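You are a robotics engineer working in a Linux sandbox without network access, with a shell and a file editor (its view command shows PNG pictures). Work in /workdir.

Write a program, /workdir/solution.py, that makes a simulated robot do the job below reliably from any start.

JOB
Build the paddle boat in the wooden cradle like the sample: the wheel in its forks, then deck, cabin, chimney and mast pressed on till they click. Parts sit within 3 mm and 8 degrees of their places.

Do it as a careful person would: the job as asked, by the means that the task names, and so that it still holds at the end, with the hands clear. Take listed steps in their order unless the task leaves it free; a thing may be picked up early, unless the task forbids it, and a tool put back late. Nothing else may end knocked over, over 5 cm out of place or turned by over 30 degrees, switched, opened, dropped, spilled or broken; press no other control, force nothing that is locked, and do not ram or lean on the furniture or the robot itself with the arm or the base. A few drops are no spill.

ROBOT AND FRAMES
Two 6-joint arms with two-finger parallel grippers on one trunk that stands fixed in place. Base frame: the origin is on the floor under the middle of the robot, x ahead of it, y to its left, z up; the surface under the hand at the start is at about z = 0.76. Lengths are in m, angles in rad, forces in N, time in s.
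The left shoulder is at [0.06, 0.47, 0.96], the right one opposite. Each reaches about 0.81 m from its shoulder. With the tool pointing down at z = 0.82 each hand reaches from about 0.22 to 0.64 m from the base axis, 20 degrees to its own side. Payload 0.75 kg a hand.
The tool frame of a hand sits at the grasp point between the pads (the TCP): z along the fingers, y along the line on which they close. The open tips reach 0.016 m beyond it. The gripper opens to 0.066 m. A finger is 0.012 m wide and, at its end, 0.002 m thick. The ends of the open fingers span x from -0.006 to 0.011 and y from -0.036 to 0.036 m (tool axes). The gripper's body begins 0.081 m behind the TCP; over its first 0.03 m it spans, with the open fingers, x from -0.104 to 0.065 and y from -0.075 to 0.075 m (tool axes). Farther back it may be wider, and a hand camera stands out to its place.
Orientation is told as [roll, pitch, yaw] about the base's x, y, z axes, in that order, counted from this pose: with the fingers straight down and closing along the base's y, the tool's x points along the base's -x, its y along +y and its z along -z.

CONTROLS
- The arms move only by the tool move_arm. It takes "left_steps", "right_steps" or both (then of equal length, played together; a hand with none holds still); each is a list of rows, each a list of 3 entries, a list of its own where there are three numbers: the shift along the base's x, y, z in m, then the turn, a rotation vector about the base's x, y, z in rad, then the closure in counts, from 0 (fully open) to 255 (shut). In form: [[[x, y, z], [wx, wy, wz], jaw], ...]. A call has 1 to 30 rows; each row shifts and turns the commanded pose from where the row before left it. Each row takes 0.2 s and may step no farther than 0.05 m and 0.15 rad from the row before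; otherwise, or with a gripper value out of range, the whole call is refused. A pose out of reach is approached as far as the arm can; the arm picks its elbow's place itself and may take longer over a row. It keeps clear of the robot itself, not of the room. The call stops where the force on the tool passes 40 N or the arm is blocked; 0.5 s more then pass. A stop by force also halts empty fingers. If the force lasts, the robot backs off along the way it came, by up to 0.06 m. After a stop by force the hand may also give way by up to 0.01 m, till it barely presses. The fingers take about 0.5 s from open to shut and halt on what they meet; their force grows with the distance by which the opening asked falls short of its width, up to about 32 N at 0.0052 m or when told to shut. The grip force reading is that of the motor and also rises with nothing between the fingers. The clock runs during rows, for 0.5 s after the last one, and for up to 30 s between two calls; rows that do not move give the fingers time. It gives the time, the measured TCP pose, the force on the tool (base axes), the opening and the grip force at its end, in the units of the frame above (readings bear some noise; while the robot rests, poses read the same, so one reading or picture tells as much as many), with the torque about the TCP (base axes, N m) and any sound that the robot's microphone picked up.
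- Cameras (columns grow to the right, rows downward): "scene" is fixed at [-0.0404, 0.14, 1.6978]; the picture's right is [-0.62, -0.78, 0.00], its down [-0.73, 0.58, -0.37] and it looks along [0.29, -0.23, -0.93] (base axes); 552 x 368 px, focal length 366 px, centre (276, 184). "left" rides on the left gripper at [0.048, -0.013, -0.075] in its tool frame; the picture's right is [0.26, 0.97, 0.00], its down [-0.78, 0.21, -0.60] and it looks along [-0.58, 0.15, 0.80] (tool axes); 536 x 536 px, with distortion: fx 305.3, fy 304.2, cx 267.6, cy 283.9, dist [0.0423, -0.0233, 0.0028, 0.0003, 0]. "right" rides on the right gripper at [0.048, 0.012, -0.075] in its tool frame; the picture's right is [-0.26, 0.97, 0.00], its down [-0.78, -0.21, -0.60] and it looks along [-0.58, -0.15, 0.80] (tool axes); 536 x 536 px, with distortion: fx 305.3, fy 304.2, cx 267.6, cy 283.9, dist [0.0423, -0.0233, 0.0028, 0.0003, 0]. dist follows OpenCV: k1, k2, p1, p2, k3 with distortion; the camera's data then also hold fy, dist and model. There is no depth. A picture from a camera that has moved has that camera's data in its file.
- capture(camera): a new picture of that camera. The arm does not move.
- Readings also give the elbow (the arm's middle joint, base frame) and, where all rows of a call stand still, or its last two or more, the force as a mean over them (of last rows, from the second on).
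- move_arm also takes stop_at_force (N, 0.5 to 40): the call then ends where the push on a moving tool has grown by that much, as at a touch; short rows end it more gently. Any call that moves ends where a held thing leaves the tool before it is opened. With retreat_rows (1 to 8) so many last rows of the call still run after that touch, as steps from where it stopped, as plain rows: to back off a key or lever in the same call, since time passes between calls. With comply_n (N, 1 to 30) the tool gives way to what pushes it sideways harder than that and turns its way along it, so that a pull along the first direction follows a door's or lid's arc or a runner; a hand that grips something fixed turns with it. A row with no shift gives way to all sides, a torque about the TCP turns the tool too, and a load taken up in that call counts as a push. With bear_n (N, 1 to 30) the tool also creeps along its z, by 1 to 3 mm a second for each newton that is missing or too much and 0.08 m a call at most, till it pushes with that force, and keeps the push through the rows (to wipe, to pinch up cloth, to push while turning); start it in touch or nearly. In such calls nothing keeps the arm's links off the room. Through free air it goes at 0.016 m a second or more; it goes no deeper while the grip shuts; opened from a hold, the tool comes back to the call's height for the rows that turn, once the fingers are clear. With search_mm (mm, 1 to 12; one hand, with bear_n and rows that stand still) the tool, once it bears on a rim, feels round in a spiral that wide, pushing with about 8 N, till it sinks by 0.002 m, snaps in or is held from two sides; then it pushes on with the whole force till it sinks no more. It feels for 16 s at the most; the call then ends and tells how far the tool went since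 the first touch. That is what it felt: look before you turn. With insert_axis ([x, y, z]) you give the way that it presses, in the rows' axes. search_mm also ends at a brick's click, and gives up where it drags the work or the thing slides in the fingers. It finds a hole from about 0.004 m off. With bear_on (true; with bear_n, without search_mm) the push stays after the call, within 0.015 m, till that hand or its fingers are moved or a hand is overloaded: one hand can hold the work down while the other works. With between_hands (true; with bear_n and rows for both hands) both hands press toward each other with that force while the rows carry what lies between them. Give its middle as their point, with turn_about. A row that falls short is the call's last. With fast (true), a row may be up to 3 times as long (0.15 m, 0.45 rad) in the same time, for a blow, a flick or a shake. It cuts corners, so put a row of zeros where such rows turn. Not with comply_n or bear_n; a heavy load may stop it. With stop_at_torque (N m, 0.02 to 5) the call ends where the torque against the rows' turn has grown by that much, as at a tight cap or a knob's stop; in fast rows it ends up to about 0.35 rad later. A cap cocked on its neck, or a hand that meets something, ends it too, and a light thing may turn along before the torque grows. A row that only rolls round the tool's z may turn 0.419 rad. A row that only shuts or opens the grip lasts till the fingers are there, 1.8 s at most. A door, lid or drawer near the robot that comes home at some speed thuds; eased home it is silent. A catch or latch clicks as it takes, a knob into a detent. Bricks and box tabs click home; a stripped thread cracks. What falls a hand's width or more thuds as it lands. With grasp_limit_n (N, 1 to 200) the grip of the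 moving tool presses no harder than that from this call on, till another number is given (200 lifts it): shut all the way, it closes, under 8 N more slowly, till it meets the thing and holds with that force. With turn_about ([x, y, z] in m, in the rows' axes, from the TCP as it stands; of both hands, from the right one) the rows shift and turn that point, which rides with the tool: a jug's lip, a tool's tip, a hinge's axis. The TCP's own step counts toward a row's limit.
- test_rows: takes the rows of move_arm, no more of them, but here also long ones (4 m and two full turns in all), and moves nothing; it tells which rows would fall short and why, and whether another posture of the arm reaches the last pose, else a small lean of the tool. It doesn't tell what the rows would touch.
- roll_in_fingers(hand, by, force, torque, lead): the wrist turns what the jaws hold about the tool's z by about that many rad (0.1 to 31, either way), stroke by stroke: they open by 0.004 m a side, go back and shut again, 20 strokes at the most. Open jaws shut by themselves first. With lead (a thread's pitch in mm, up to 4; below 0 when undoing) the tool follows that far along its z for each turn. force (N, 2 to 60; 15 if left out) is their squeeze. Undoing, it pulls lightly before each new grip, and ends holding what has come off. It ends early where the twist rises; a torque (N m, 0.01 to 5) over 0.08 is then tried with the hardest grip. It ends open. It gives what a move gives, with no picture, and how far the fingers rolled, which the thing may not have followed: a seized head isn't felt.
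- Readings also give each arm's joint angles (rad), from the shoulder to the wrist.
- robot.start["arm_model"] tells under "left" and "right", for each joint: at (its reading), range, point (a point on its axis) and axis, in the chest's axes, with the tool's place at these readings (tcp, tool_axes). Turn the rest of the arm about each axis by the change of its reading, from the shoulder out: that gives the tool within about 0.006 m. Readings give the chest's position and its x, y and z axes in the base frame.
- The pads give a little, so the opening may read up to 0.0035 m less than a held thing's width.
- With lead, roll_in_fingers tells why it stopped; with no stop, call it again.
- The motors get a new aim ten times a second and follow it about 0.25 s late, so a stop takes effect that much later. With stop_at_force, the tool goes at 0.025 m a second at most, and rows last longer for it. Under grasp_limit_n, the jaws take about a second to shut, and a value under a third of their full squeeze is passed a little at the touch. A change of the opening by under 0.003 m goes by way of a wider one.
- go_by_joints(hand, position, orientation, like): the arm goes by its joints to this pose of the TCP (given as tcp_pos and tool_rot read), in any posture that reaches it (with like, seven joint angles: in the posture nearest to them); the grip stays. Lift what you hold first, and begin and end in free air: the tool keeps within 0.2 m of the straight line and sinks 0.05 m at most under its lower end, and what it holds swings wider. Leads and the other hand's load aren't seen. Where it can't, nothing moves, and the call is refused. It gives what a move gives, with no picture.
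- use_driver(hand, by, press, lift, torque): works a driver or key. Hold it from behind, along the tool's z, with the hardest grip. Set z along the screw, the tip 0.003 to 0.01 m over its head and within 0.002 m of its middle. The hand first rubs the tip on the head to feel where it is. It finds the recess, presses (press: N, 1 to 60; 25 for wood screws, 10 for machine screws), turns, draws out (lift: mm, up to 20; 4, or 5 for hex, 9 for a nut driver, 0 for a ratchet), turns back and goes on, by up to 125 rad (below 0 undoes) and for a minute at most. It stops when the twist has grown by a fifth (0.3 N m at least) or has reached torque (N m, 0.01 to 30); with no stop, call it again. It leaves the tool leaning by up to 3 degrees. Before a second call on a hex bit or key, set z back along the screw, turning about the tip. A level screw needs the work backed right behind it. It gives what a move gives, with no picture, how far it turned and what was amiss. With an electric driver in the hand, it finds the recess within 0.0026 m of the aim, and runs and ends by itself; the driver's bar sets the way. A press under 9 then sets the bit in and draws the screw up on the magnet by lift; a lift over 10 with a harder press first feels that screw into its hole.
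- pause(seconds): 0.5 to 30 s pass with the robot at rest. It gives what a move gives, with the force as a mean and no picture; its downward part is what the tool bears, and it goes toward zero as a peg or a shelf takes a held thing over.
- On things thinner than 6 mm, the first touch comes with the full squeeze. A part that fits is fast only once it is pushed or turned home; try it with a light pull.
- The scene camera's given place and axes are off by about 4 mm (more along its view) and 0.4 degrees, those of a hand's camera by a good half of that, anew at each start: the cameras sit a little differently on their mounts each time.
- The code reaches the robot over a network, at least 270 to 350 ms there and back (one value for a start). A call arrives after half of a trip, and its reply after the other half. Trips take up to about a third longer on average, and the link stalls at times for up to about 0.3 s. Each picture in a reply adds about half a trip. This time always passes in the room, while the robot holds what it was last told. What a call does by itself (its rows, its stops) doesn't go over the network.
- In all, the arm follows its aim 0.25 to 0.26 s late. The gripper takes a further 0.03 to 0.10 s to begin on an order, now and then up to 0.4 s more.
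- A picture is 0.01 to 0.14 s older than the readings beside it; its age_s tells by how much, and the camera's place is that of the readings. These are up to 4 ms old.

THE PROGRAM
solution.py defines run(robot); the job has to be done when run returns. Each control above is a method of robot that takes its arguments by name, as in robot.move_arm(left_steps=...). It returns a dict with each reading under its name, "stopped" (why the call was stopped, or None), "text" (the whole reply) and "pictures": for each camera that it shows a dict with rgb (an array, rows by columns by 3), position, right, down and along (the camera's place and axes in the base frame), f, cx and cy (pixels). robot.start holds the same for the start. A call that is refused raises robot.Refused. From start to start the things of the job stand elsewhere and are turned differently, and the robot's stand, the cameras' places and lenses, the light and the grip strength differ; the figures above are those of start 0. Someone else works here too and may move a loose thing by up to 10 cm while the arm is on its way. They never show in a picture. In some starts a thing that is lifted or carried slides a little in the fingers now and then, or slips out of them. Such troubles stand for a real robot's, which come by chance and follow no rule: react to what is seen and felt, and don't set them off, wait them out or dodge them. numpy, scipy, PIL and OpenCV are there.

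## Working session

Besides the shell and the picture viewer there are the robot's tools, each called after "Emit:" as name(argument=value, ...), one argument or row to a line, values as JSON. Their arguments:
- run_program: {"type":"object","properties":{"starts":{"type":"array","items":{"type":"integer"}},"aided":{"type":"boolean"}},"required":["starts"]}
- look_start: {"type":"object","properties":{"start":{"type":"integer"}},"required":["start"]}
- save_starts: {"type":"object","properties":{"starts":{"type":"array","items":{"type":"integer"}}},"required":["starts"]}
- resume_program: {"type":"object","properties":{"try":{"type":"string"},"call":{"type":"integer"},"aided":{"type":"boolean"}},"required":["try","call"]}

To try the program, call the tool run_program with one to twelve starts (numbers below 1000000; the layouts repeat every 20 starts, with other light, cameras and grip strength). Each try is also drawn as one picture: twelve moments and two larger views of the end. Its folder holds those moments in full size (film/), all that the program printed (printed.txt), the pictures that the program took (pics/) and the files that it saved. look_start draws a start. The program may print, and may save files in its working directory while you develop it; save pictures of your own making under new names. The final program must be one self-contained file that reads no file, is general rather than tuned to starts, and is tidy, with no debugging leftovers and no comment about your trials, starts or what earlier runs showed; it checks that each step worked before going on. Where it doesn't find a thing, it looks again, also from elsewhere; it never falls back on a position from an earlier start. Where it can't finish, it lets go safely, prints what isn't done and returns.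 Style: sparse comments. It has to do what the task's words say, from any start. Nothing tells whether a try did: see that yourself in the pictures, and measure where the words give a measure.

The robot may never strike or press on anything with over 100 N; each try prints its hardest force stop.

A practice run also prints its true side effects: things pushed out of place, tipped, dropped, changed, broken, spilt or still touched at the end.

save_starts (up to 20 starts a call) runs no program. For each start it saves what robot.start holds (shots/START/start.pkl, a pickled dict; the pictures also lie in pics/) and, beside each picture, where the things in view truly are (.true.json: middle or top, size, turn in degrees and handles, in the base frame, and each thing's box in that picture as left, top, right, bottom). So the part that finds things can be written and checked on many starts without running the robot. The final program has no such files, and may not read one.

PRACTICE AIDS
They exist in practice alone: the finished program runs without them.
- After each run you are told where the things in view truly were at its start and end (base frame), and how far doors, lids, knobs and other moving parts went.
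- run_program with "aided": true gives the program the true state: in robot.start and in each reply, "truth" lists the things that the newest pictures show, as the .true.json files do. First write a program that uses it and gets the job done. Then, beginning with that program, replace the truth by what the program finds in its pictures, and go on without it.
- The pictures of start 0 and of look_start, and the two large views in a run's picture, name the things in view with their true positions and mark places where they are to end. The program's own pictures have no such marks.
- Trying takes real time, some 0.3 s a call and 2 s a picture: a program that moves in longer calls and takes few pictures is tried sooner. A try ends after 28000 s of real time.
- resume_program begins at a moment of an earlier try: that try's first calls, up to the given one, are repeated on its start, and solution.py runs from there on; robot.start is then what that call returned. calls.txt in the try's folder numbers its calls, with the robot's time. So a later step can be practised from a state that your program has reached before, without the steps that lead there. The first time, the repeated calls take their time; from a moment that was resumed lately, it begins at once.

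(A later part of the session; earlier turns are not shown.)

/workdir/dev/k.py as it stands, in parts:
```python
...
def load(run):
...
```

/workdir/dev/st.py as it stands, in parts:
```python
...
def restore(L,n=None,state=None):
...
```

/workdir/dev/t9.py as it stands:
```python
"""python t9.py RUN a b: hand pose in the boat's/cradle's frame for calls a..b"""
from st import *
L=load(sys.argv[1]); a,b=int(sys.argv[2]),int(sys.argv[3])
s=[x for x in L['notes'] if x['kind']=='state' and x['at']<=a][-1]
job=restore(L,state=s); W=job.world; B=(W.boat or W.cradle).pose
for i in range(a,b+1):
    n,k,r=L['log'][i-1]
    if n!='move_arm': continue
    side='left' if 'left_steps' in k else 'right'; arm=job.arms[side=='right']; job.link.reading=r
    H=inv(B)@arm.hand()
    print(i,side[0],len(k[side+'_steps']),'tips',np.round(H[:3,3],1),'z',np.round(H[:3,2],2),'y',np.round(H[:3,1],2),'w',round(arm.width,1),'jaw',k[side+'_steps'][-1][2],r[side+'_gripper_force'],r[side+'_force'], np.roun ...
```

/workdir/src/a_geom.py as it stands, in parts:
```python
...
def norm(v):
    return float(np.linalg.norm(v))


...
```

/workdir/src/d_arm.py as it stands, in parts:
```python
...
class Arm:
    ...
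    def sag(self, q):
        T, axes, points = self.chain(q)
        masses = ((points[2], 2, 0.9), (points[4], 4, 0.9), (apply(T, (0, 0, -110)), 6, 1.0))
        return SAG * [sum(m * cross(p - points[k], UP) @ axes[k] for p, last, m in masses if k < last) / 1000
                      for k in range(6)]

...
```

View /workdir/pics/z.png

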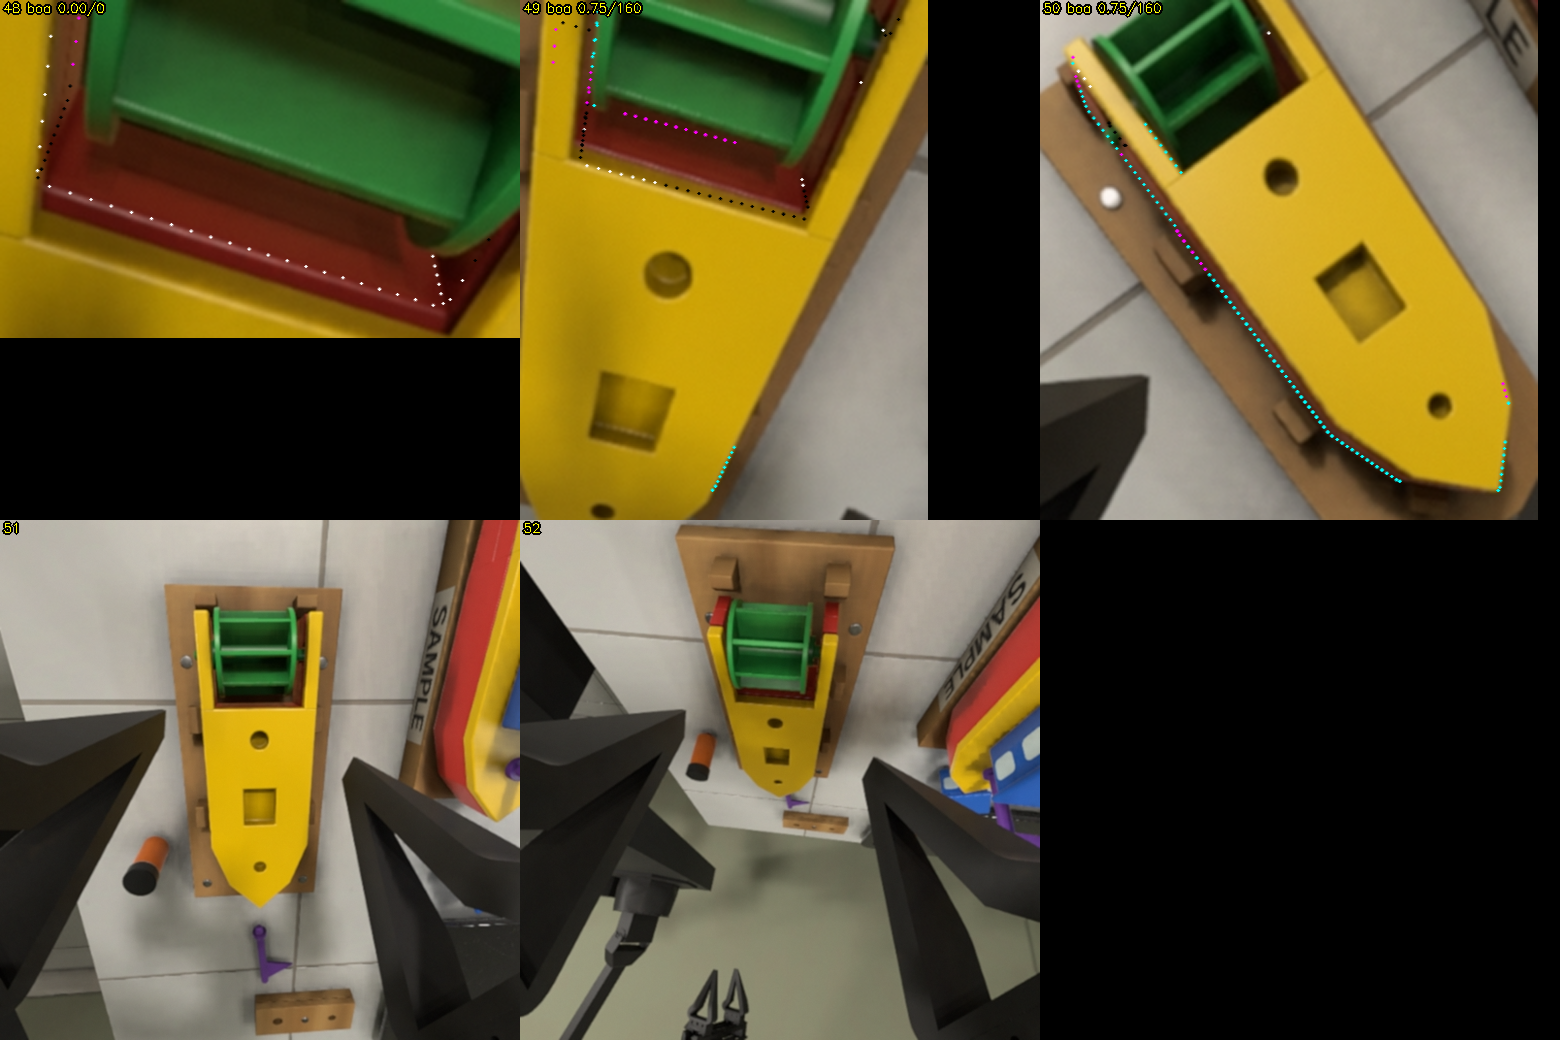

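```bash
cd /workdir; for s in 14 17; do echo "== $s"; sed -n '/deck .* True/,$p' runs/033_start$s/dbg.txt | grep -v review | cut -c1-130; done
```

```text
== 14
[129/45] deck left left True 1.9
[137/47]   at grip 0 [ 0.3  0.5 -0.5 -0.1 -0.   0. ]
[144/50]   look 14.17
[146/51]   look 2.05
[154/52]   look 1.83
[156/53]   look 2.2
[160/54]   look 1.56
[161/54]   down [ 0.4 -0.4  3.5] [-7.1, 4.9, 8.4] 4
[162/54]   down [ 0.6 -0.5  3.6] [6.8, -5.2, 4.9] 8
[163/54]   down [ 0.4 -0.5  3.5] [8.3, -5.5, 4.7] 12
[164/55]   seen [ 0.2 -0.8  3.3 -1.9  0.3 -0. ]
[169/57]   seat [-0.3  0.1 -0.  -0.1  0.3  0.1] 0.8 131
[169/57]   deck sits [ 3.  -1.3  4.5 -0.9 -2.8  0.1] 0.86 snaps 0 pops 0
[169/57] !! the deck does not sit in its place
[173/59]   seat [-0.3 -1.5  0.5 -1.5  0.5  0.7] 0.54 269
[177/61] deck left left True 0.1
[185/63]   at grip 0 [ 3.  -1.1 -0.4 -0.  -0.5  0.1]
[192/66]   look 5.77
[198/67]   look 1.71
[201/68]   look 1.08
[202/68]   down [ 0.2 -0.2  0.9] [-2.6, 1.5, 4.0] 4
[203/68]   down [-0.1  0.3  0.5] [2.0, -0.8, -0.2] 8
[204/68]   heard snap
[204/68]   down [-0.1  0.7 -0.5] [3.1, -1.5, 1.2] 12
[209/70]   seat [-0.8 -1.   0.4 -0.6  0.1  0.4] 0.9 609
[209/70]   deck sits [-0.  -0.   0.1  0.1 -0.   0. ] 0.97 snaps 1 pops 0
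[213/72] cabin left left True 0.0
[223/74]   at grip 0 [-0.9  1.3 -0.3  0.2  0.5 -0. ]
[228/76]   look 15.05
[233/77]   look 0.91
[234/77]   down [0.7 0.5 0. ] [-4.7, 3.9, 4.6] 4
[235/77]   heard snap
[235/77]   down [ 1.1  0.  -0.6] [5.8, -3.8, 2.7] 8
[240/79]   seat [-0.9 -0.9  0.5 -0.1  0.   0.3] 0.87 644
[240/79]   cabin sits [   0.1    0.4    0.     0.     1.7 -180. ] 0.87 snaps 2 pops 0
[245/81] chimney left left True 0.6
[254/83]   at grip 2 [ 0.4  1.  -0.7 -0.1  0.1  0.3]
[258/84]   no watcher
[259/85]   look 15.28
[261/86]   look 1.1
[262/86]   down [ 0.4 -0.6  0.6] [-1.5, 1.3, 5.2] 4
[263/86]   heard snap
[263/86]   down [ 0.3 -0.5  0.2] [5.0, -2.8, 2.0] 8
[268/88]   seat [-0.6  0.   0.2  0.   0.1 -0.5] 0.85 801
[268/88]   chimney sits [-0.1  0.1 -0.   0.   0.7 -0.2] 0.88 snaps 3 pops 0
[272/90] mast right right False 2.3
[283/92]   at grip 2 [-2.6 -1.2 -0.5 -0.3  0.3 -0.3]
[297/96] mast right left True 6.1
[306/98]   at grip 1 [ 2.4 -0.1 -0.9 -0.8 -0.3  0. ]
[314/101]   other hand sees [-0.8 -3.9  4.  -3.8 -0.2 -0.5] 0.97 123
[314/101]   depth 0.89 [-0.2  0.6  0.7]
[316/102]   other hand sees [-0.2 -0.5  0.8  0.   0.3 -0.5] 0.93 115
[316/102]   depth 0.87 [ 0.1 -0.2 -0.2]
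[317/102]   taker at [ 0.1 -0.9 -0.3 -0.1 -0.2  0.3]
[327/105]   watched [-1.2 -0.1 -1.5  0.3 -0.1  0.6] 0.92
[327/105]   look 8.04
[338/107]   watched [ 0.1  0.   0.1 -0.1 -0.1 -0.1] 0.93
[338/107]   look 3.51
[349/109]   watched [ 0.4 -0.1 -0.1  0.1  0.2  0. ] 0.94
[349/109]   look 1.9
[359/111]   watched [ 0.   0.   0.4  0.1  0.3 -0.2] 0.95
[359/111]   look 0.98
[360/111]   down [0.3 1.3 0.8] [-6.8, 5.7, 1.0] 4
[361/111]   down [0.2 1.4 0.8] [-4.3, 3.6, -0.9] 8
[362/111]   down [-0.2  1.8  0.4] [5.3, -5.9, 2.7] 12
[363/111]   heard snap
[363/111]   down [ 0.   1.5 -0.7] [7.7, -8.1, 5.5] 17
[370/113]   seat [-0.7 -0.5  0.4 -0.  -0.2 -0.5] 0.94 870
[370/113]   mast sits [-0.1  0.   0.3  0.   0.   0.2] 0.97 snaps 4 pops 0
[374/115]   seat [-0.8 -0.7  0.3 -0.3 -0.1 -0.3] 0.93 1133
== 17
[192/61] deck right right True 5.0
[200/63]   at grip 1 [-1.  -0.8 -0.4 -0.4  0.1  0. ]
[208/66]   look 7.98
[215/67]   look 1.53
[219/68]   look 1.14
[220/68]   down [0.8 0.8 2.1] [-1.6, -1.1, 4.4] 4
[221/68]   down [0.7 0.8 1.7] [-0.3, 0.1, 3.3] 8
[222/68]   down [0.7 1.1 1.6] [9.1, 10.4, 7.7] 12
[223/69]   seen [ 0.8  1.1  1.6  0.1 -0.2  0.2]
[228/71]   seat [-1.   0.3 -0.2  0.  -0.2 -0.2] 0.93 137
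[228/71]   deck sits [ 0.3 -0.6  1.9 -0.8  0.   0.1] 0.93 snaps 0 pops 0
[235/72]   fingertips on deck [-0.4  1.2  1.1] 4.2
[236/72]   heard snap
[236/72]   thumb 4 [-1.1  1.3  0.3] 2.7
[242/74] cabin right right True 5.7
[252/76]   at grip 2 [ 0.8  0.4  0.2  0.2 -0.5 -0.1]
[257/78]   look 5.08
[260/79]   look 1.76
[263/80]   look 1.02
[264/80]   down [ 0.7 -0.4  1.8] [3.6, 4.6, 3.0] 4
[265/80]   heard snap
[265/80]   down [ 0.5 -1.6 -0. ] [10.9, 12.3, 0.8] 8
[270/82]   seat [ 0.3 -1.   0.5 -0.3 -0.1 -0. ] 0.89 764
[270/82]   cabin sits [ 0.1  0.5 -0.1  1.3  0.  -0.2] 0.87 snaps 2 pops 0
[275/84] chimney left left True 0.3
[282/86]   at grip 0 [-1.5  0.7  1.2  0.4  0.7 -0.2]
[289/89]   watched [ 1.4  1.5 -0.1 -2.5  1.   0.4] 0.88
[289/89]   look 16.24
[294/91]   watched [-0.2  0.2  0.3 -0.2  0.   0. ] 0.93
[294/91]   look 1.57
[305/93]   watched [-0.  -0.1 -0.2  0.  -0.3 -0. ] 0.92
[305/93]   look 5.02
[311/95]   watched [-0.3 -0.1  0.4  0.3  0.   0.1] 0.86
[311/95]   look 2.44
[323/97]   watched [ 0.1  0.4 -0.2 -0.6  0.1  0.4] 0.87
[323/97]   look 4.97
[327/97]   down [ 1.2 -0.1  4. ] [-4.8, 7.2, 6.1] 4
[328/97]   down [1.3 1.1 2.1] [-1.8, 1.9, 1.0] 8
[329/97]   down [1.4 1.4 1.3] [4.0, -4.0, 2.7] 12
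[330/97]   heard snap
[330/97]   down [0.5 1.9 0.1] [-2.4, 2.0, 2.8] 17
[336/99]   seat [ 0.2 -0.7  0.6 -0.1  0.2  0.2] 0.88 822
[336/99]   chimney sits [ -0.    0.    0.1   0.6   0.  148.1] 0.86 snaps 3 pops 0
[341/101] mast right left True 8.2
[350/103]   at grip 2 [-3.1 -1.4  1.  -0.4  0.8  0.1]
[353/104]   slid [ -1.   -0.2  -1.5 -17.3   2.3   0.5] 0.9
[355/105]   slid [ 0.5  0.7 -4.  -5.5 17.1  4.4] 0.85
[357/106]   other hand sees [ 0.3  1.9 -2.6 18.6 -7.4 -4. ] 0.88 133
[357/106]   depth 0.81 [-0.   0.4  0.3]
[359/107]   other hand sees [ 1.  -0.8  0.6 -0.7 -0.8  0.8] 0.98 114
[359/107]   depth 0.83 [-0.  0.  0.]
[360/107]   taker at [-1.6 -1.   0.8  0.2  0.1  0.2]
[370/110]   watched [-0.3  0.6  0.5 -0.8  0.  -0.8] 0.94
[370/110]   look 7.49
[375/112]   watched [-0.   0.1  0.2 -0.   0.2  0.4] 0.94
[375/112]   look 1.24
[376/112]   down [0.1 0.6 0.8] [-6.1, 6.1, 2.7] 4
[377/112]   heard snap
[377/112]   down [-0.2  2.7 -0. ] [-4.8, 6.3, 0.2] 8
[384/114]   seat [-1.1 -0.7  0.2 -0.1 -0.2  0. ] 0.91 808
[384/114]   mast sits [-0.2 -0.1 -0.  -0.  -0.   0.7] 0.96 snaps 4 pops 0
[388/116]   seat [-1.1 -0.6  0.2 -0.2  0.2  0.1] 0.93 1179
```

```bash
cd /workdir; grep -B8 -A6 '!!' runs/033_start17/dbg.txt | cut -c1-130; echo == 15; sed -n '/deck .* True/,$p' runs/033_start15/dbg.txt | grep -v review | cut -c1-130 | tail -n +12
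```

```text
[113/39]   hull sits [-0.2 -0.4 -0.1 -0.5  0.1  0.2] 0.93 snaps 0 pops 0
[117/41] wheel left left True 0.0
[126/43]   at grip 0 [ 1.1 -1.6 -0.3  0.4  0.1  0.1]
[131/45]   look 7.79
[138/46]   look 1.2
[139/46]   down [-0.8 -0.6  5.2] [-5.7, 5.8, 8.1] 4
[140/46]   down [-0.8 -0.2  5.1] [-0.9, 1.4, 1.1] 8
[141/46]   down [-1.1  0.   4.9] [2.9, -1.9, 2.7] 12
[142/47] !! the boat is not where it was
[153/49]   seat [-0.4 -0.7  0.  -0.2  0.1  0. ] 0.98 653
[158/51] wheel left left True 0.0
[166/53]   at grip 0 [ 0.9 -0.1  0.7 -0.  -0.4  0.1]
[171/55]   look 8.34
[176/56]   look 1.86
[180/57]   look 0.55
== 15
[192/64]   look 1.57
[195/65]   look 0.72
[196/65]   down [ 0.3 -0.4  3.1] [-2.4, -1.6, 4.9] 4
[197/65]   down [ 0.1 -1.1  0.4] [8.8, 15.5, 0.9] 8
[198/65]   heard snap
[198/65]   down [ 0.4 -1.5  0.1] [7.1, 14.3, 2.7] 12
[203/67]   seat [ 0.6 -0.6  0.3 -0.4 -0.1  0.2] 0.88 783
[203/67]   cabin sits [  0.1   0.5  -0.1  -0.3  -2.4 179.3] 0.88 snaps 2 pops 0
[209/69] chimney left left True 0.3
[216/71]   at grip 0 [ 0.4  0.  -1.   0.4  0.3 -0.1]
[224/74]   watched [ 0.8  0.4 -0.  -0.9  0.8  0.1] 0.85
[224/74]   look 15.9
[228/76]   watched [ 0.1 -0.  -0.2  0.1  0.1  0. ] 0.88
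[228/76]   look 1.51
[234/78]   watched [-0.   0.4  0.1 -0.6  0.1  0.1] 0.82
[234/78]   look 0.76
[235/78]   down [ 0.7 -1.   4.8] [2.6, -1.9, 6.3] 4
[236/78]   down [0.2 0.7 3.5] [5.2, -7.9, -0.2] 8
[237/78]   down [-1.1  2.8  1.5] [5.6, -9.0, 2.1] 12
[238/78]   down [-1.3  3.4  0.9] [3.9, -7.1, 3.8] 17
[239/78]   heard snap
[239/78]   down [-1.   3.5  0.4] [3.2, -7.8, 5.9] 23
[246/80]   seat [-0.7 -0.8  0.1  0.   0.3 -0.4] 0.61 523
[246/80]   chimney sits [-0.4 -0.1  1.3 -0.7  1.3  0.4] 0.67 snaps 3 pops 0
[251/82] mast right left True 8.0
[259/84]   at grip 1 [-1.9  2.7  1.6  0.3 -0.1  0.3]
[262/85]   slid [ 1.2 -0.5  1.7  8.3  3.5 -0.2] 0.83
[267/87]   other hand sees [ 0.2 -0.1  0.  -0.7 -2.2 -0.9] 0.91 108
[267/87]   depth 0.81 [ 0.1 -0.4 -0.4]
[269/88]   other hand sees [-0.2  0.1  0.1  1.2  2.6  2.5] 0.96 124
[269/88]   depth 0.81 [ 0.  -0.1 -0.1]
[270/88]   taker at [-1.2 -0.3  1.1  0.1  0.2  0.2]
[279/91]   watched [0.1 0.1 0.8 0.2 1.3 2.4] 0.91
[279/91]   look 9.81
[290/93]   watched [-0.  -0.1  0.   0.  -0.3 -0.2] 0.84
[290/93]   look 5.76
[298/95]   watched [ 0.   0.   0.  -0.   0.1  0.1] 0.89
[298/95]   look 1.48
[299/95]   down [ 1.4 -0.7  5.3] [-3.5, 5.2, 7.2] 4
[300/95]   down [ 1.6 -0.6  5.1] [-0.6, -3.3, 3.8] 8
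[301/95]   down [ 2. -0.  5.] [1.3, -1.4, 7.4] 12
[303/97]   watched [-0.2 -0.1  0.5  0.1 -0.1 -0.3] 0.86
[303/97]   seen [ 1.6  0.6  5.1 -0.6  0.1  0.7]
[309/99]   watched [-0.7 -0.1 -0.4  0.3 -1.5 -1.6] 0.87
[309/99]   look 15.56
[320/101]   watched [ 0.1  0.3  0.  -0.3  0.   0.4] 0.92
[320/101]   look 6.02
[329/103]   watched [ 0.3 -0.  -0.2 -0.1  0.2  0.3] 0.85
[329/103]   look 1.86
[335/105]   watched [-0.1  0.1  0.  -0.1 -0.2 -0.1] 0.86
[335/105]   look 2.06
[344/107]   watched [-0.2 -0.1 -0.2  0.2 -0.4 -0.5] 0.83
[344/107]   look 0.43
[345/107]   down [ 0.4 -2.8  5.8] [-7.6, 13.6, 7.4] 4
[346/107]   down [ 0.4 -3.2  6.2] [-0.3, -0.9, 2.3] 8
[347/107]   down [ 0.1 -3.3  6. ] [-0.6, -1.1, 4.9] 12
[349/109]   watched [ 0.2 -0.2  0.6  0.3  1.4 -0.9] 0.79
[349/109]   seen [-0.6 -2.7  5.4  0.7  1.   0.4]
[355/111]   watched [-0.1  0.3  0.  -0.4 -0.2  2.5] 0.91
[355/111]   look 13.21
[359/113]   watched [-0.   0.2  0.2 -0.2  0.2 -0.4] 0.91
[359/113]   look 0.81
[360/113]   down [ 1.3 -2.6  6. ] [2.8, -4.1, 5.5] 4
[361/113]   down [ 0.8 -2.2  5.2] [4.6, -8.6, 1.0] 8
[362/113]   feel ['t: 823.5', 'the left tool went since the first touch: [-0.0004, -0.0009, -0.0034]']
[362/113]   down [ 2.6 -7.3  1.5] [7.1, -9.7, 12.9] 12
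[363/113]   down [ 1.1 -4.1  0.4] [2.1, -1.4, 20.3] 17
[364/113]   down [ 0.2 -2.4 -0.7] [3.5, -3.3, 23.6] 23
[366/115]   watched [-2.7 -0.2 -4.7 -0.9 -1.1 -2.9] 0.88
[366/115]   seen [-1.1 -3.   5.1 -3.3 -1.7  3.2]
[372/117]   watched [-11.    0.1  -1.2  -0.6 -12.7  -1.9] 0.88
[372/117]   look 18.83
[382/119]   watched [ 0.2 -0.2 -0.3  0.2  0.1 -0.1] 0.89
[382/119]   look 1.14
[383/119]   down [ 1.2 -2.   5.7] [-3.2, 7.0, 7.4] 4
[384/119]   down [ 1.1 -2.4  5.7] [-0.5, 1.9, 3.8] 8
[385/119]   feel ['t: 885.2', 'the left tool went since the first touch: [0.0005, -0.0024, -0.005]']
[385/119]   down [ 3.3 -8.2  0.4] [8.8, -16.7, 17.1] 12
[386/119]   down [ 2.4 -7.6 -0.8] [5.4, -10.1, 24.0] 17
[387/119]   down [ 2.1 -7.1 -2.2] [-4.5, 8.3, 22.5] 23
[389/121]   watched [ 2.2  0.1 -9.  -0.2  4.2 -2.7] 0.87
[389/121]   seen [ 0.9 -4.3  6.5  3.  -0.6  2.9]
[395/123]   watched [-1.3 -0.1 -1.  -0.3 -1.4 -2.2] 0.89
[395/123]   look 17.76
[401/125]   watched [-0.1  0.  -0.3 -0.1 -0.5 -0.2] 0.94
[401/125]   look 1.07
[402/125]   down [ 0.1 -1.8  5.9] [-2.1, 4.7, 3.1] 4
[403/125]   down [-0.4 -1.   5.6] [1.5, -3.4, -0.3] 8
[404/125]   feel ['t: 940.0', 'the left tool went since the first touch: [0.0002, -0.0005, -0.003]']
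[404/125]   down [ 1.5 -4.2  2.3] [-3.5, 8.9, 13.6] 12
[405/125]   down [ 1.3 -4.7  2.1] [-2.2, 7.4, 22.8] 17
[406/125]   down [ 0.9 -3.4 -1.9] [-0.4, 3.0, 25.0] 23
[408/127]   watched [-2.4 -0.  -6.3  1.  -2.   5.8] 0.86
[408/127]   seen [-0.8 -2.6  5.2 -4.9 -0.3 -6.3]
[410/127] !! the mast does not go in
[421/129]   seat [-0.8 -0.8  0.7 -0.2  0.  -0.6] 0.91 907
[425/131] mast left right True 6.0
[434/133]   at grip 2 [-0.2 -0.1  0.3 -0.1 -0.3 -0.1]
[442/136]   other hand sees [ 0.4 -0.9 -0.4  1.4 -0.6  0.3] 0.91 143
[442/136]   depth 0.92 [-0.2 -0.5  0.6]
[444/137]   other hand sees [ 0.7 -0.3 -0.3 -0.6 -0.6 -0.4] 0.92 145
[444/137]   depth 0.92 [ 0.  0. -0.]
[445/137]   taker at [-1.1 -1.3 -2.8 -0.   0.2  0.2]
[455/140]   watched [ 0.4 -0.4  3.   1.4  1.   4.8] 0.86
[455/140]   look 3.32
[461/142]   watched [-0.2  0.1  0.3 -1.  -0.3 -2.1] 0.88
[461/142]   look 1.41
[472/144]   watched [ 0.  -0.2  0.5  0.5 -0.   1.4] 0.82
[472/144]   look 4.44
[483/146]   watched [ 0.1 -0.3 -0.3  0.4  0.2 -0.3] 0.81
[483/146]   look 7.27
[494/148]   watched [ 0.1  0.3  0.7  0.2 -0.1  1. ] 0.81
[494/148]   look 5.05
[502/148]   heard snap
[502/148]   down [ 0.5 -0.7 -1. ] [-7.7, -11.2, 0.6] 4
[509/150]   seat [-1.1  0.1  0.  -0.3 -0.4 -0.3] 0.84 953
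[509/150]   mast sits [-0.2 -0.1  1.5  0.  -0.5  2.9] 0.78 snaps 4 pops 0
[514/152]   seat [-1.4  0.1  0.8  0.1  0.2 -0.5] 0.7 850
```

```bash
cd /workdir/dev; cat t11.py; python t11.py 033_start15 340 347; python t11.py 033_start15 356 361;  python t11.py 033_start15 380 383; python t11.py 033_start15 296 300
```

```text
"""python t11.py RUN a b: joint-level log"""
from st import *
L=load(sys.argv[1]); a,b=int(sys.argv[2]),int(sys.argv[3])
s=[x for x in L['notes'] if x['kind']=='state' and x['at']<=a][-1]
job=restore(L,state=s); np.set_printoptions(precision=1,suppress=True)
for x in L['notes']:
    if x['kind']=='send' and a<=x['at']<=b:
        arm=job.arms[x['side']=='right']; q0,q=x['q0'],x['q']
        r=L['log'][x['at']-1][2]
        print(x['at'],len(x['aims']),'cmd',1000*(x['aims'][-1]-x['aim0']),'moved',1000*(q-q0),'lead',1000*(x['aims'][-1]-q-arm.sag(q)),'tips',arm.hand(q)[:3,3],r[x['side']+'_force'])
print(np.round(q,2))
340 6 cmd [  2.5 -19.9  -6.7   3.2   8.3  -2.6] moved [ 0.5  0.3 -4.1  5.9 11.9 -5.4] lead [-0.5 -0.3  4.1  0.4 -4.  -0.7] tips [326.1 -37.1 868.4] [-2.5, 3.8, -0.4]
341 6 cmd [ 0.5  0.3 -4.1 -7.7 -6.4  9.3] moved [ -0.3   0.8 -11.4  -0.7   2.4   5.5] lead [ 0.3 -0.7 11.4 -5.5 -8.5  1.8] tips [327.7 -39.4 871.7] [-6.2, 11.9, -0.2]
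342 6 cmd [-0.3  0.7 -9.  -2.6 15.5 -2.5] moved [  2.2  -1.3   0.3 -10.3   5.2   7.9] lead [-2.2  1.3 -0.3  4.2  5.  -7.9] tips [327.4 -38.1 871.8] [-3.4, 5.3, -0.8]
345 7 cmd [  2.2  53.7   0.4   3.5 -11.1 -12.6] moved [ -0.6  27.8  -4.6   8.   -4.6 -17. ] lead [ 0.6 27.5  4.7 -4.3 -2.7 -0.5] tips [326.5 -38.4 858. ] [-7.6, 13.6, 7.4]
346 3 cmd [ -0.6 -18.3   0.8   1.7   7.1   0.5] moved [ 0.4  0.7 -2.7 -0.3  1.9  0.8] lead [-0.4  8.5  8.2 -2.3  2.5 -0.8] tips [326.5 -38.8 858.4] [-0.3, -0.9, 2.3]
347 3 cmd [ 0.   9.2  5.5 -2.3  3.2 -0. ] moved [-0.7  0.2  0.4  3.  -0.3 -2.4] lead [ 0.3 17.4 13.3 -7.6  6.   1.6] tips [326.4 -38.8 858.2] [-0.6, -1.1, 4.9]
[ 1.   0.7  1.2  0.2  1.  -0.6]
356 6 cmd [ -1.4  15.1  -3.1   8.4 -22.8  44.4] moved [  1.4  -1.7   2.5   2.3 -20.2  43.2] lead [-1.4  1.6 -2.6  1.7 -3.4  0.9] tips [326.2 -38.  875.9] [-1.5, 3.4, -2.7]
357 6 cmd [ 1.4 -1.6  2.5 -8.6 -3.3  2.6] moved [-0.9 -2.2  3.5 -0.3 -6.4 -2.5] lead [ 0.9  2.1 -3.5 -6.2 -0.2  7.3] tips [327.1 -38.1 876.3] [1.1, -2.6, -1.3]
360 7 cmd [ -0.9  59.3   3.6   6.6  -5.7 -16.1] moved [ -0.2  30.1   2.8   3.1 -14.2 -10.5] lead [ 0.2 31.5 -2.8 -0.4  6.4 -0.9] tips [326.7 -37.5 859. ] [2.8, -4.1, 5.5]
361 3 cmd [ -0.2 -22.3   8.3  -2.   -1.5   0.9] moved [ 0.2  1.   0.6 -0.2  0.8  2.9] lead [-0.2  8.2  5.  -2.3  4.2 -2.9] tips [326.4 -37.2 858.2] [4.6, -8.6, 1.0]
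[ 1.   0.7  1.3  0.2  0.9 -0.6]
380 6 cmd [-0.   0.2 -5.1 -5.5 13.  -8.1] moved [-1.3  0.8 -5.3 -0.2 12.6 -0.5] lead [ 1.3 -0.7  5.4 -3.6 -1.4 -6.1] tips [328.6 -37.6 871.6] [-1.7, 4.2, -1.6]
383 7 cmd [-1.3 68.4 -5.3  4.8 -9.8 -8.2] moved [  0.4  36.9   1.6  -0.8 -11.2  -5.8] lead [-0.4 31.  -1.6  2.9  2.6 -6.7] tips [327.8 -36.1 850.1] [-3.2, 7.0, 7.4]
[ 1.1  0.8  0.9  0.   1.3 -0.6]
296 6 cmd [-1.9 -0.6  1.5  0.2 11.5 10.1] moved [-2.3 -0.4  2.8  2.2  7.4  7.3] lead [ 2.3  0.4 -2.8 -6.7  4.9  6.5] tips [327.5 -35.2 866.1] [2.9, -8.2, -0.2]
299 7 cmd [ -2.3  44.1   2.8  10.3 -12.5 -13.1] moved [-1.5 14.6  0.7  3.3 -7.1  0.8] lead [ 1.5 30.  -0.7  2.9 -1.6 -9.5] tips [327.9 -34.9 858.1] [-3.5, 5.2, 7.2]
300 3 cmd [ -1.5 -20.8   6.2  -5.8   6.4   9.5] moved [-0.5  0.4 -0.1 -0.2 -0.4  6.2] lead [ 0.5  8.7  5.6 -2.7  5.2 -6.3] tips [328.2 -34.8 857.9] [-0.6, -3.3, 3.8]
[ 1.   0.6  1.3  0.2  0.9 -0.6]
```

```bash
cd /workdir/dev; cat > t15.py <<'E'
from st import *
np.set_printoptions(precision=1,suppress=True)
for d in sorted(glob.glob('/workdir/runs/03[23]_start*')):
    L=load(d.split('/')[-1]); job=restore(L,state=[x for x in L['notes'] if x['kind']=='state'][-1])
    rows={0:[],1:[]}
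    for x in L['notes']:
        if x['kind']!='send' or len(x['aims']) not in(4,6): continue
        A=np.array(x['aims']); arm=job.arms[x['side']=='right']
        if np.ptp(A[:,2])>0.0015 or np.ptp(A[:,1])>0.0015 or np.ptp(A[:,3:],axis=0).max()<0.002: continue
        r=L['log'][x['at']-1][2]
        near=norm(np.array(r['left_tcp_pos'])-r['right_tcp_pos'])<0.22
        rows[int(near)].append(np.r_[(x['q']-x['q0'])[:3],(A[-1]-x['q']-arm.sag(x['q']))[3:]]*1000)
    print(d.split('/')[-1],*[(len(r),np.sqrt(np.mean(np.square(r),0))) if r else None for r in rows.values()])
E
python t15.py
```

```text
032_start1 (46, array([0.6, 0.8, 2.7, 4.8, 5.2, 5.7])) (14, array([0.4, 0.8, 7.3, 7.8, 7.8, 9.7]))
032_start3 (100, array([0.7, 1.1, 2.9, 4.2, 6.3, 4.5])) None
032_start5 (52, array([1. , 1. , 3.6, 4.7, 5.9, 6.1])) None
032_start6 (49, array([0.8, 1.9, 5.8, 3.4, 7.9, 4.5])) None
033_start10 (32, array([1.6, 1.2, 5. , 4. , 5.5, 5.6])) (10, array([0.4, 0.8, 2.6, 2. , 6. , 2.8]))
033_start11 (21, array([0.6, 1. , 1.8, 4.8, 4.9, 5.8])) None
033_start14 (47, array([1.4, 1. , 3.9, 4.1, 7.2, 4.7])) (25, array([0.4, 0.8, 2.6, 4.6, 5.9, 5.1]))
033_start15 (35, array([1.6, 1. , 3.4, 4.8, 6.6, 6.8])) (91, array([1.4, 0.8, 2.6, 4.3, 5.5, 5. ]))
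033_start16 (21, array([0.7, 0.8, 2.5, 3.8, 5.2, 5. ])) (50, array([0.9, 2.3, 1.4, 4. , 5.6, 4.8]))
033_start17 (41, array([1. , 1. , 5.5, 5.2, 5.9, 6.1])) (29, array([0.5, 0.8, 5.4, 3.7, 6.5, 4. ]))
033_start18 (39, array([0.6, 0.8, 2.4, 4. , 7.3, 4.6])) (4, array([1.1, 1.1, 1.3, 5.8, 7.4, 7.6]))
033_start19 (43, array([0.6, 0.8, 3. , 4.7, 5.6, 5.7])) (12, array([0.5, 0.6, 1.4, 3.4, 5.4, 2.8]))
033_start2 (38, array([1.1, 1.2, 5.3, 5.5, 6.9, 5.8])) (10, array([0.5, 0.6, 3.7, 4.9, 4.1, 6.6]))
033_start7 (39, array([1.2, 0.9, 3.5, 4.5, 5.6, 5.4])) (7, array([1.4, 1. , 1.9, 4.2, 8.1, 6.9]))
033_start8 (16, array([0.5, 0.8, 3.1, 4. , 5.5, 5.5])) (31, array([0.4, 0.9, 2.5, 4.6, 5.9, 4.7]))
```

```bash
cd /workdir; echo == 19; sed -n '/deck .* True/,$p' runs/033_start19/dbg.txt | grep -v "review\|watched\|  look" | cut -c1-130 ; echo == 16;  sed -n '/hull .* True/,$p' runs/033_start16/dbg.txt | grep -v "review\|watched\|  look\|seat\|at grip" | cut -c1-130
```

```text
== 19
[119/44] deck left left True 4.2
[131/46]   at grip 3 [ 1.3 -1.1 -2.2  0.3 -0.3  0.2]
[148/51]   down [ 1.2 -0.5  4.4] [-8.5, 6.6, 10.5] 4
[149/51]   down [ 1.5 -0.5  4.4] [0.9, 0.4, 5.3] 8
[150/51]   down [ 1.4 -0.4  4.4] [-1.6, 1.8, 5.7] 12
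[151/52]   seen [ 1.4 -0.5  4.6  0.   0.1 -0.5]
[164/57]   down [ 0.5 -1.   4.6] [-9.4, 8.4, 12.1] 4
[165/57]   down [ 0.6 -1.   4.5] [6.8, -3.0, 5.6] 8
[166/57]   down [ 0.3 -0.8  4.4] [6.3, -3.0, 7.6] 12
[168/59]   seen [ 0.  -0.8  4.9 -0.7 -0.5  0.3]
[183/64]   down [ 1.5 -0.2  4.9] [-4.9, 3.9, 9.2] 4
[184/64]   down [ 1.6 -0.1  4.8] [-2.5, 0.7, 1.3] 8
[185/64]   down [1.6 0.2 4.7] [1.2, -1.5, 6.3] 12
[187/66]   seen [ 0.7 -0.5  4.8  0.2 -0.2 -0.1]
[201/71]   down [ 1.5 -1.5  5.1] [-6.2, 4.6, 10.6] 4
[202/71]   down [ 1.5 -1.7  5.1] [0.5, -0.7, 5.0] 8
[203/71]   down [ 1.5 -1.6  4.8] [3.9, -2.1, 7.7] 12
[205/73]   seen [ 0.8 -1.   5.1 -0.4 -0.8 -0.3]
[218/78]   down [ 0.4 -0.9  4.7] [-4.0, 3.4, 8.8] 4
[219/78]   down [ 0.4 -0.8  4.5] [7.1, -4.3, 2.7] 8
[220/78]   down [-0.1 -0.4  4.4] [1.7, -1.9, 6.0] 12
[222/80]   seen [-0.2 -0.6  4.4 -0.4 -0.8  0.3]
[224/80] !! the deck does not go in
[235/82]   seat [-0.7 -0.2 -0.1 -0.1  0.2 -0.5] 0.91 483
[239/84] deck left left True 0.4
[246/86]   at grip 0 [ 1.4 -0.8 -0.3 -0.1 -0.   0.2]
[259/90]   heard snap
[259/90]   down [-0. -1.  1.] [0.3, 0.1, 6.2] 4
[264/92]   seat [-0.4 -0.5  0.4 -0.4 -0.1 -0.3] 0.93 647
[264/92]   deck sits [ 0.  -0.   0.1  0.   0.  -0. ] 0.97 snaps 1 pops 0
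[269/94] cabin left left True 4.5
[278/96]   at grip 1 [ 0.8  0.5 -0.1  0.   0.  -0.1]
[289/99]   heard snap
[289/99]   down [ 1.3 -0.1  0.3] [-4.8, 6.4, 3.0] 4
[294/101]   seat [ 0.1 -0.4  0.4 -0.4  0.1 -0.2] 0.88 799
[294/101]   cabin sits [ -0.2   0.9  -0.4   0.6  -3.2 179.9] 0.96 snaps 2 pops 0
[299/103] chimney left left True 3.4
[307/105]   at grip 1 [-1.1  1.4 -0.7  0.5  0.2 -0.1]
[311/106]   no watcher
[327/109]   heard snap
[327/109]   down [0.1 0.6 0.3] [-6.4, 4.9, 4.4] 4
[332/111]   seat [ 0.9 -0.3  0.2 -0.2  0.1 -0.4] 0.88 811
[332/111]   chimney sits [ 0.4  0.4 -0.1  0.4 -0.4 -0. ] 0.96 snaps 3 pops 0
[336/113] mast left right True 9.5
[344/115]   at grip 1 [ 1.  -1.6  0.8 -0.3  0.   0. ]
[347/116]   slid [ 0.8  0.8  1.9 -3.2  5.3 -0.9] 0.96
[350/117]   slid [ -0.4  -0.3  -1.3 -30.8  -1.6   3. ] 0.88
[352/118]   other hand sees [ 0.1  2.4  1.2  0.9  0.8 -1.3] 0.94 133
[352/118]   depth 0.98 [ 0.  0. -0.]
[354/119]   other hand sees [-0.2  0.1  0.1  0.1  0.2  0.2] 0.98 107
[354/119]   depth 0.96 [-0.  -0.   0.1]
[355/119]   taker at [ 0.9 -1.1  1.   0.   0.  -0.2]
[360/120]   slid [-1.1 -0.3  0.4 19.9 -1.7 35.1] 0.9
[360/120] !! the mast cannot be fitted as it sits in the fingers
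[372/122]   seat [ 1.   0.1 -0.3 -0.2  0.1 -0.4] 0.88 1002
[377/124] mast right left True 7.6
[379/125] !! the mast is not where it was
[384/127]   seat [ 1.   0.1 -0.3 -0.2  0.1 -0.4] 0.85 971
[399/134] mast right left True 8.0
[401/135] !! the mast is not where it was
[406/137]   seat [ 1.1  0.1 -0.4 -0.2  0.1 -0.4] 0.83 948
[411/139] mast right left True 8.4
[413/140] !! the mast is not where it was
[418/142]   seat [ 1.1  0.1 -0.4 -0.2  0.1 -0.4] 0.85 967
[423/144] mast right left True 7.5
[433/146]   at grip 3 [-1.3  0.8 -2.  -0.2  0.8  0.2]
[436/147]   slid [ -1.1   0.1  -0.3  30.2   1.5 -11.9] 0.84
[438/148]   slid [ -0.9  -0.2   0.8 -16.7   1.8   7.8] 0.93
[440/149]   other hand sees [-0.6 -0.1  0.3  0.4 -1.  -1.1] 0.85 106
[440/149]   depth 0.9 [0.  0.7 0.6]
[442/150]   other hand sees [-0.2 -0.3  0.5  0.1  0.1  0. ] 0.96 114
[442/150]   depth 0.79 [-0. -0. -0.]
[443/150]   taker at [ 0.2 -1.1  1.2  0.1  0.1 -0.1]
[448/151]   slid [-0.5  0.3  3.6  0.5 -2.4  1. ] 0.81
[460/155]   down [0.4 0.5 1.3] [-1.2, 1.0, 4.8] 4
[461/155]   heard snap
[461/155]   down [0.5 1.6 0.1] [4.7, -4.5, 3.2] 8
[467/157]   seat [-0.  -0.8  0.4 -0.2 -0.  -0.6] 0.96 882
[467/157]   mast sits [ 0.1 -0.1  0.1 -0.  -0.1 -0.5] 0.95 snaps 4 pops 0
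[471/159]   seat [-0.1 -0.9  0.4 -0.3  0.1 -0.5] 0.96 1100
== 16
[40/17] hull left left True 0.0
[52/21]   slid [ 0.7 -0.2  4.9  0.7  1.4 -0. ] 0.93
[57/23]   down [-0.5  0.8  1.4] [-3.7, 4.0, 5.7] 4
[62/25]   hull sits [-0.  -0.2  0.2 -0.8  0.1 -0.1] 0.94 snaps 0 pops 0
[66/27] wheel left left True 0.0
[81/32]   down [-0.2 -0.2 -2.1] [-4.7, 3.9, 4.2] 4
[86/34]   wheel sits [-0.3 -0.3 -0.7 -0.5  0.4  0. ] 0.81 snaps 0 pops 0
[91/36] deck left left True 2.1
[112/42]   down [-0.  -1.4  2.8] [-1.0, 1.1, 10.3] 4
[113/42]   down [-0.2 -1.4  2.7] [4.0, -4.1, 5.3] 8
[114/42]   down [-0.2 -1.2  2.6] [1.1, -0.1, 6.8] 12
[115/43]   seen [-0.3 -1.3  2.5  0.1  0.5  0.3]
[120/45]   deck sits [ 0.4  0.4  1.6 -2.   0.2  0.3] 0.82 snaps 0 pops 0
[124/46]   fingertips on deck [0.9 0.5 2.1] 4.9
[125/46]   thumb 4 [0.3 0.4 2. ] -0.1
[126/46]   thumb 8 [0.3 0.5 1.8] 3.2
[127/46]   heard snap
[127/46]   thumb 12 [0.5 0.8 0.9] 5.1
[133/48] cabin left left True 2.6
[161/55]   heard snap
[161/55]   down [ 1.7 -1.   1.5] [-5.8, 8.3, 4.5] 4
[166/57]   cabin sits [ 0.   0.1 -0.1  0.8 -0.1  1.1] 0.92 snaps 2 pops 0
[171/59]   seeking chimney
[173/60]   seeking chimney
[203/74] chimney left left True 0.1
[259/87]   heard snap
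[259/87]   down [ 0.2 -0.   1.4] [-1.7, 0.7, 4.8] 4
[266/89]   chimney sits [ -0.1   0.1   0.3   0.2   0.4 -29.7] 0.92 snaps 3 pops 0
[271/91] mast right left True 5.7
[283/95]   slid [ 0.9  0.5 -4.5 -0.4  1.9  0.5] 0.84
[285/96]   other hand sees [-1.1  1.  -1.   1.7  0.3 -1.4] 0.9 121
[285/96]   depth 0.82 [-0.5  0.3  1.2]
[287/97]   other hand sees [ 1.   0.6  0.   0.4 -1.1  0.1] 0.91 107
[287/97]   depth 0.83 [-0.2  0.1  0.5]
[288/97]   taker at [-0.8 -0.6  0.3 -0.  -0.2 -0.2]
[301/102]   down [1.  0.2 5.9] [-4.9, 5.9, 8.7] 4
[302/102]   down [0.7 0.7 5.9] [2.5, -3.7, 2.7] 8
[303/102]   down [0.6 1.2 5.5] [5.8, -7.1, 6.5] 12
[305/104]   seen [ 0.6 -1.   5.6  1.2  0.5 -0.3]
[333/110]   down [ 1.9 -1.9  5.5] [-1.5, 4.1, 8.1] 4
[334/110]   down [ 2.  -2.4  5.6] [0.7, -2.1, 2.8] 8
[335/110]   down [ 1.8 -2.1  5.6] [0.7, -0.6, 4.4] 12
[337/112]   seen [ 1.7 -2.2  6.  -0.4  0.2  0.8]
[349/116]   down [ 0.7 -0.2  6.1] [-5.5, 6.3, 8.1] 4
[350/116]   down [ 1.5 -0.2  6.1] [4.3, -4.5, 4.6] 8
[351/116]   feel ['t: 789.5', 'the left tool went since the first touch: [0.002, -0.0026, -0.0031]']
[351/116]   down [ 5.3 -4.3  2.7] [-6.6, 7.4, 10.5] 12
[352/116]   down [ 5.2 -4.8  2. ] [-4.0, 2.4, 20.9] 17
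[353/116]   down [ 5.  -5.5  1.1] [-3.4, 4.6, 25.1] 23
[355/118]   seen [ 4.2 -2.3  6.4  3.7 -1.2  1.4]
[369/122]   heard snap
[369/122]   down [-0.1 -1.5  1.4] [-8.0, 6.9, 3.8] 4
[375/124]   mast sits [ 0.  -0.2  0.3 -0.1  0.  -0.6] 0.97 snaps 4 pops 0
```

```bash
cd /workdir/dev; python st.py 033_start19 "[115,116,117,118,119,122,123,124,131,132,133,137,138,139,142,143,144,145,146,147]" 310 5 mast; python t9.py 033_start14 160 167
```

```text
161 l 7 tips [-0.3  0.2 31.7] z [ 0.16 -0.01 -0.99] y [ 0.    1.   -0.01] w 52.9 jaw 255 27.6 [-7.1, 4.9, 8.4] [-0.1  0.2 37.1]
162 l 3 tips [-0.1  0.3 31.8] z [ 0.17 -0.01 -0.99] y [ 0.    1.   -0.01] w 52.9 jaw 255 26.9 [6.8, -5.2, 4.9] [ 0.   0.4 37.2]
163 l 3 tips [-0.1  0.2 31.7] z [ 0.16 -0.01 -0.99] y [ 0.    1.   -0.01] w 52.9 jaw 255 26.5 [8.3, -5.5, 4.7] [ 0.   0.2 37.1]
165 l 5 tips [-0.5 -0.5 31.5] z [ 0.16 -0.01 -0.99] y [ 0.    1.   -0.01] w 66.1 jaw 0 0.0 [-1.9, 1.5, -1.0] [-0.3 -0.5 36.9]
166 l 7 tips [-8.2  1.8 85. ] z [ 0.16 -0.01 -0.99] y [ 0.    1.   -0.01] w 66.1 jaw 0 0.0 [-1.6, -0.2, -6.9] [-8.   1.8 90.4]
```

View /workdir/pics/z.png

```text
The path /workdir/pics/z.png does not exist. Please provide a valid path.
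```

```bash
cd /workdir/dev; ls -la ../pics/ | head -20; df -h /workdir | tail -1; python st.py 033_start19 "[115,116,117,118,119,122,123,124,131,132,133,137,138,139,142,143,144,145,146,147]" 310 5 mast; ls -la ../pics/z.png
```

```text
total 22148
drwxr-xr-x  2 agent agent    4096 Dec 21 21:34 .
drwxr-xr-x 10 agent agent    4096 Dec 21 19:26 ..
-rw-r--r--  1 agent agent 1062526 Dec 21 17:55 a.png
-rw-r--r--  1 agent agent 1000329 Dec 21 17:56 b.png
-rw-r--r--  1 agent agent 5250328 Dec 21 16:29 c.png
-rw-r--r--  1 agent agent 3726653 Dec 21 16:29 d.png
-rw-r--r--  1 agent agent 2041288 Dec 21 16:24 hands.png
-rw-r--r--  1 agent agent 2780766 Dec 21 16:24 scenes0.png
-rw-r--r--  1 agent agent 2682637 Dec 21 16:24 scenes1.png
-rw-r--r--  1 agent agent 2034925 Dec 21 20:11 z1.png
-rw-r--r--  1 agent agent 2078797 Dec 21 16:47 z2.png
/dev/vda        252G  3.5G   78G   5% /
-rw-r--r-- 1 agent agent 1542850 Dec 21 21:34 ../pics/z.png
```

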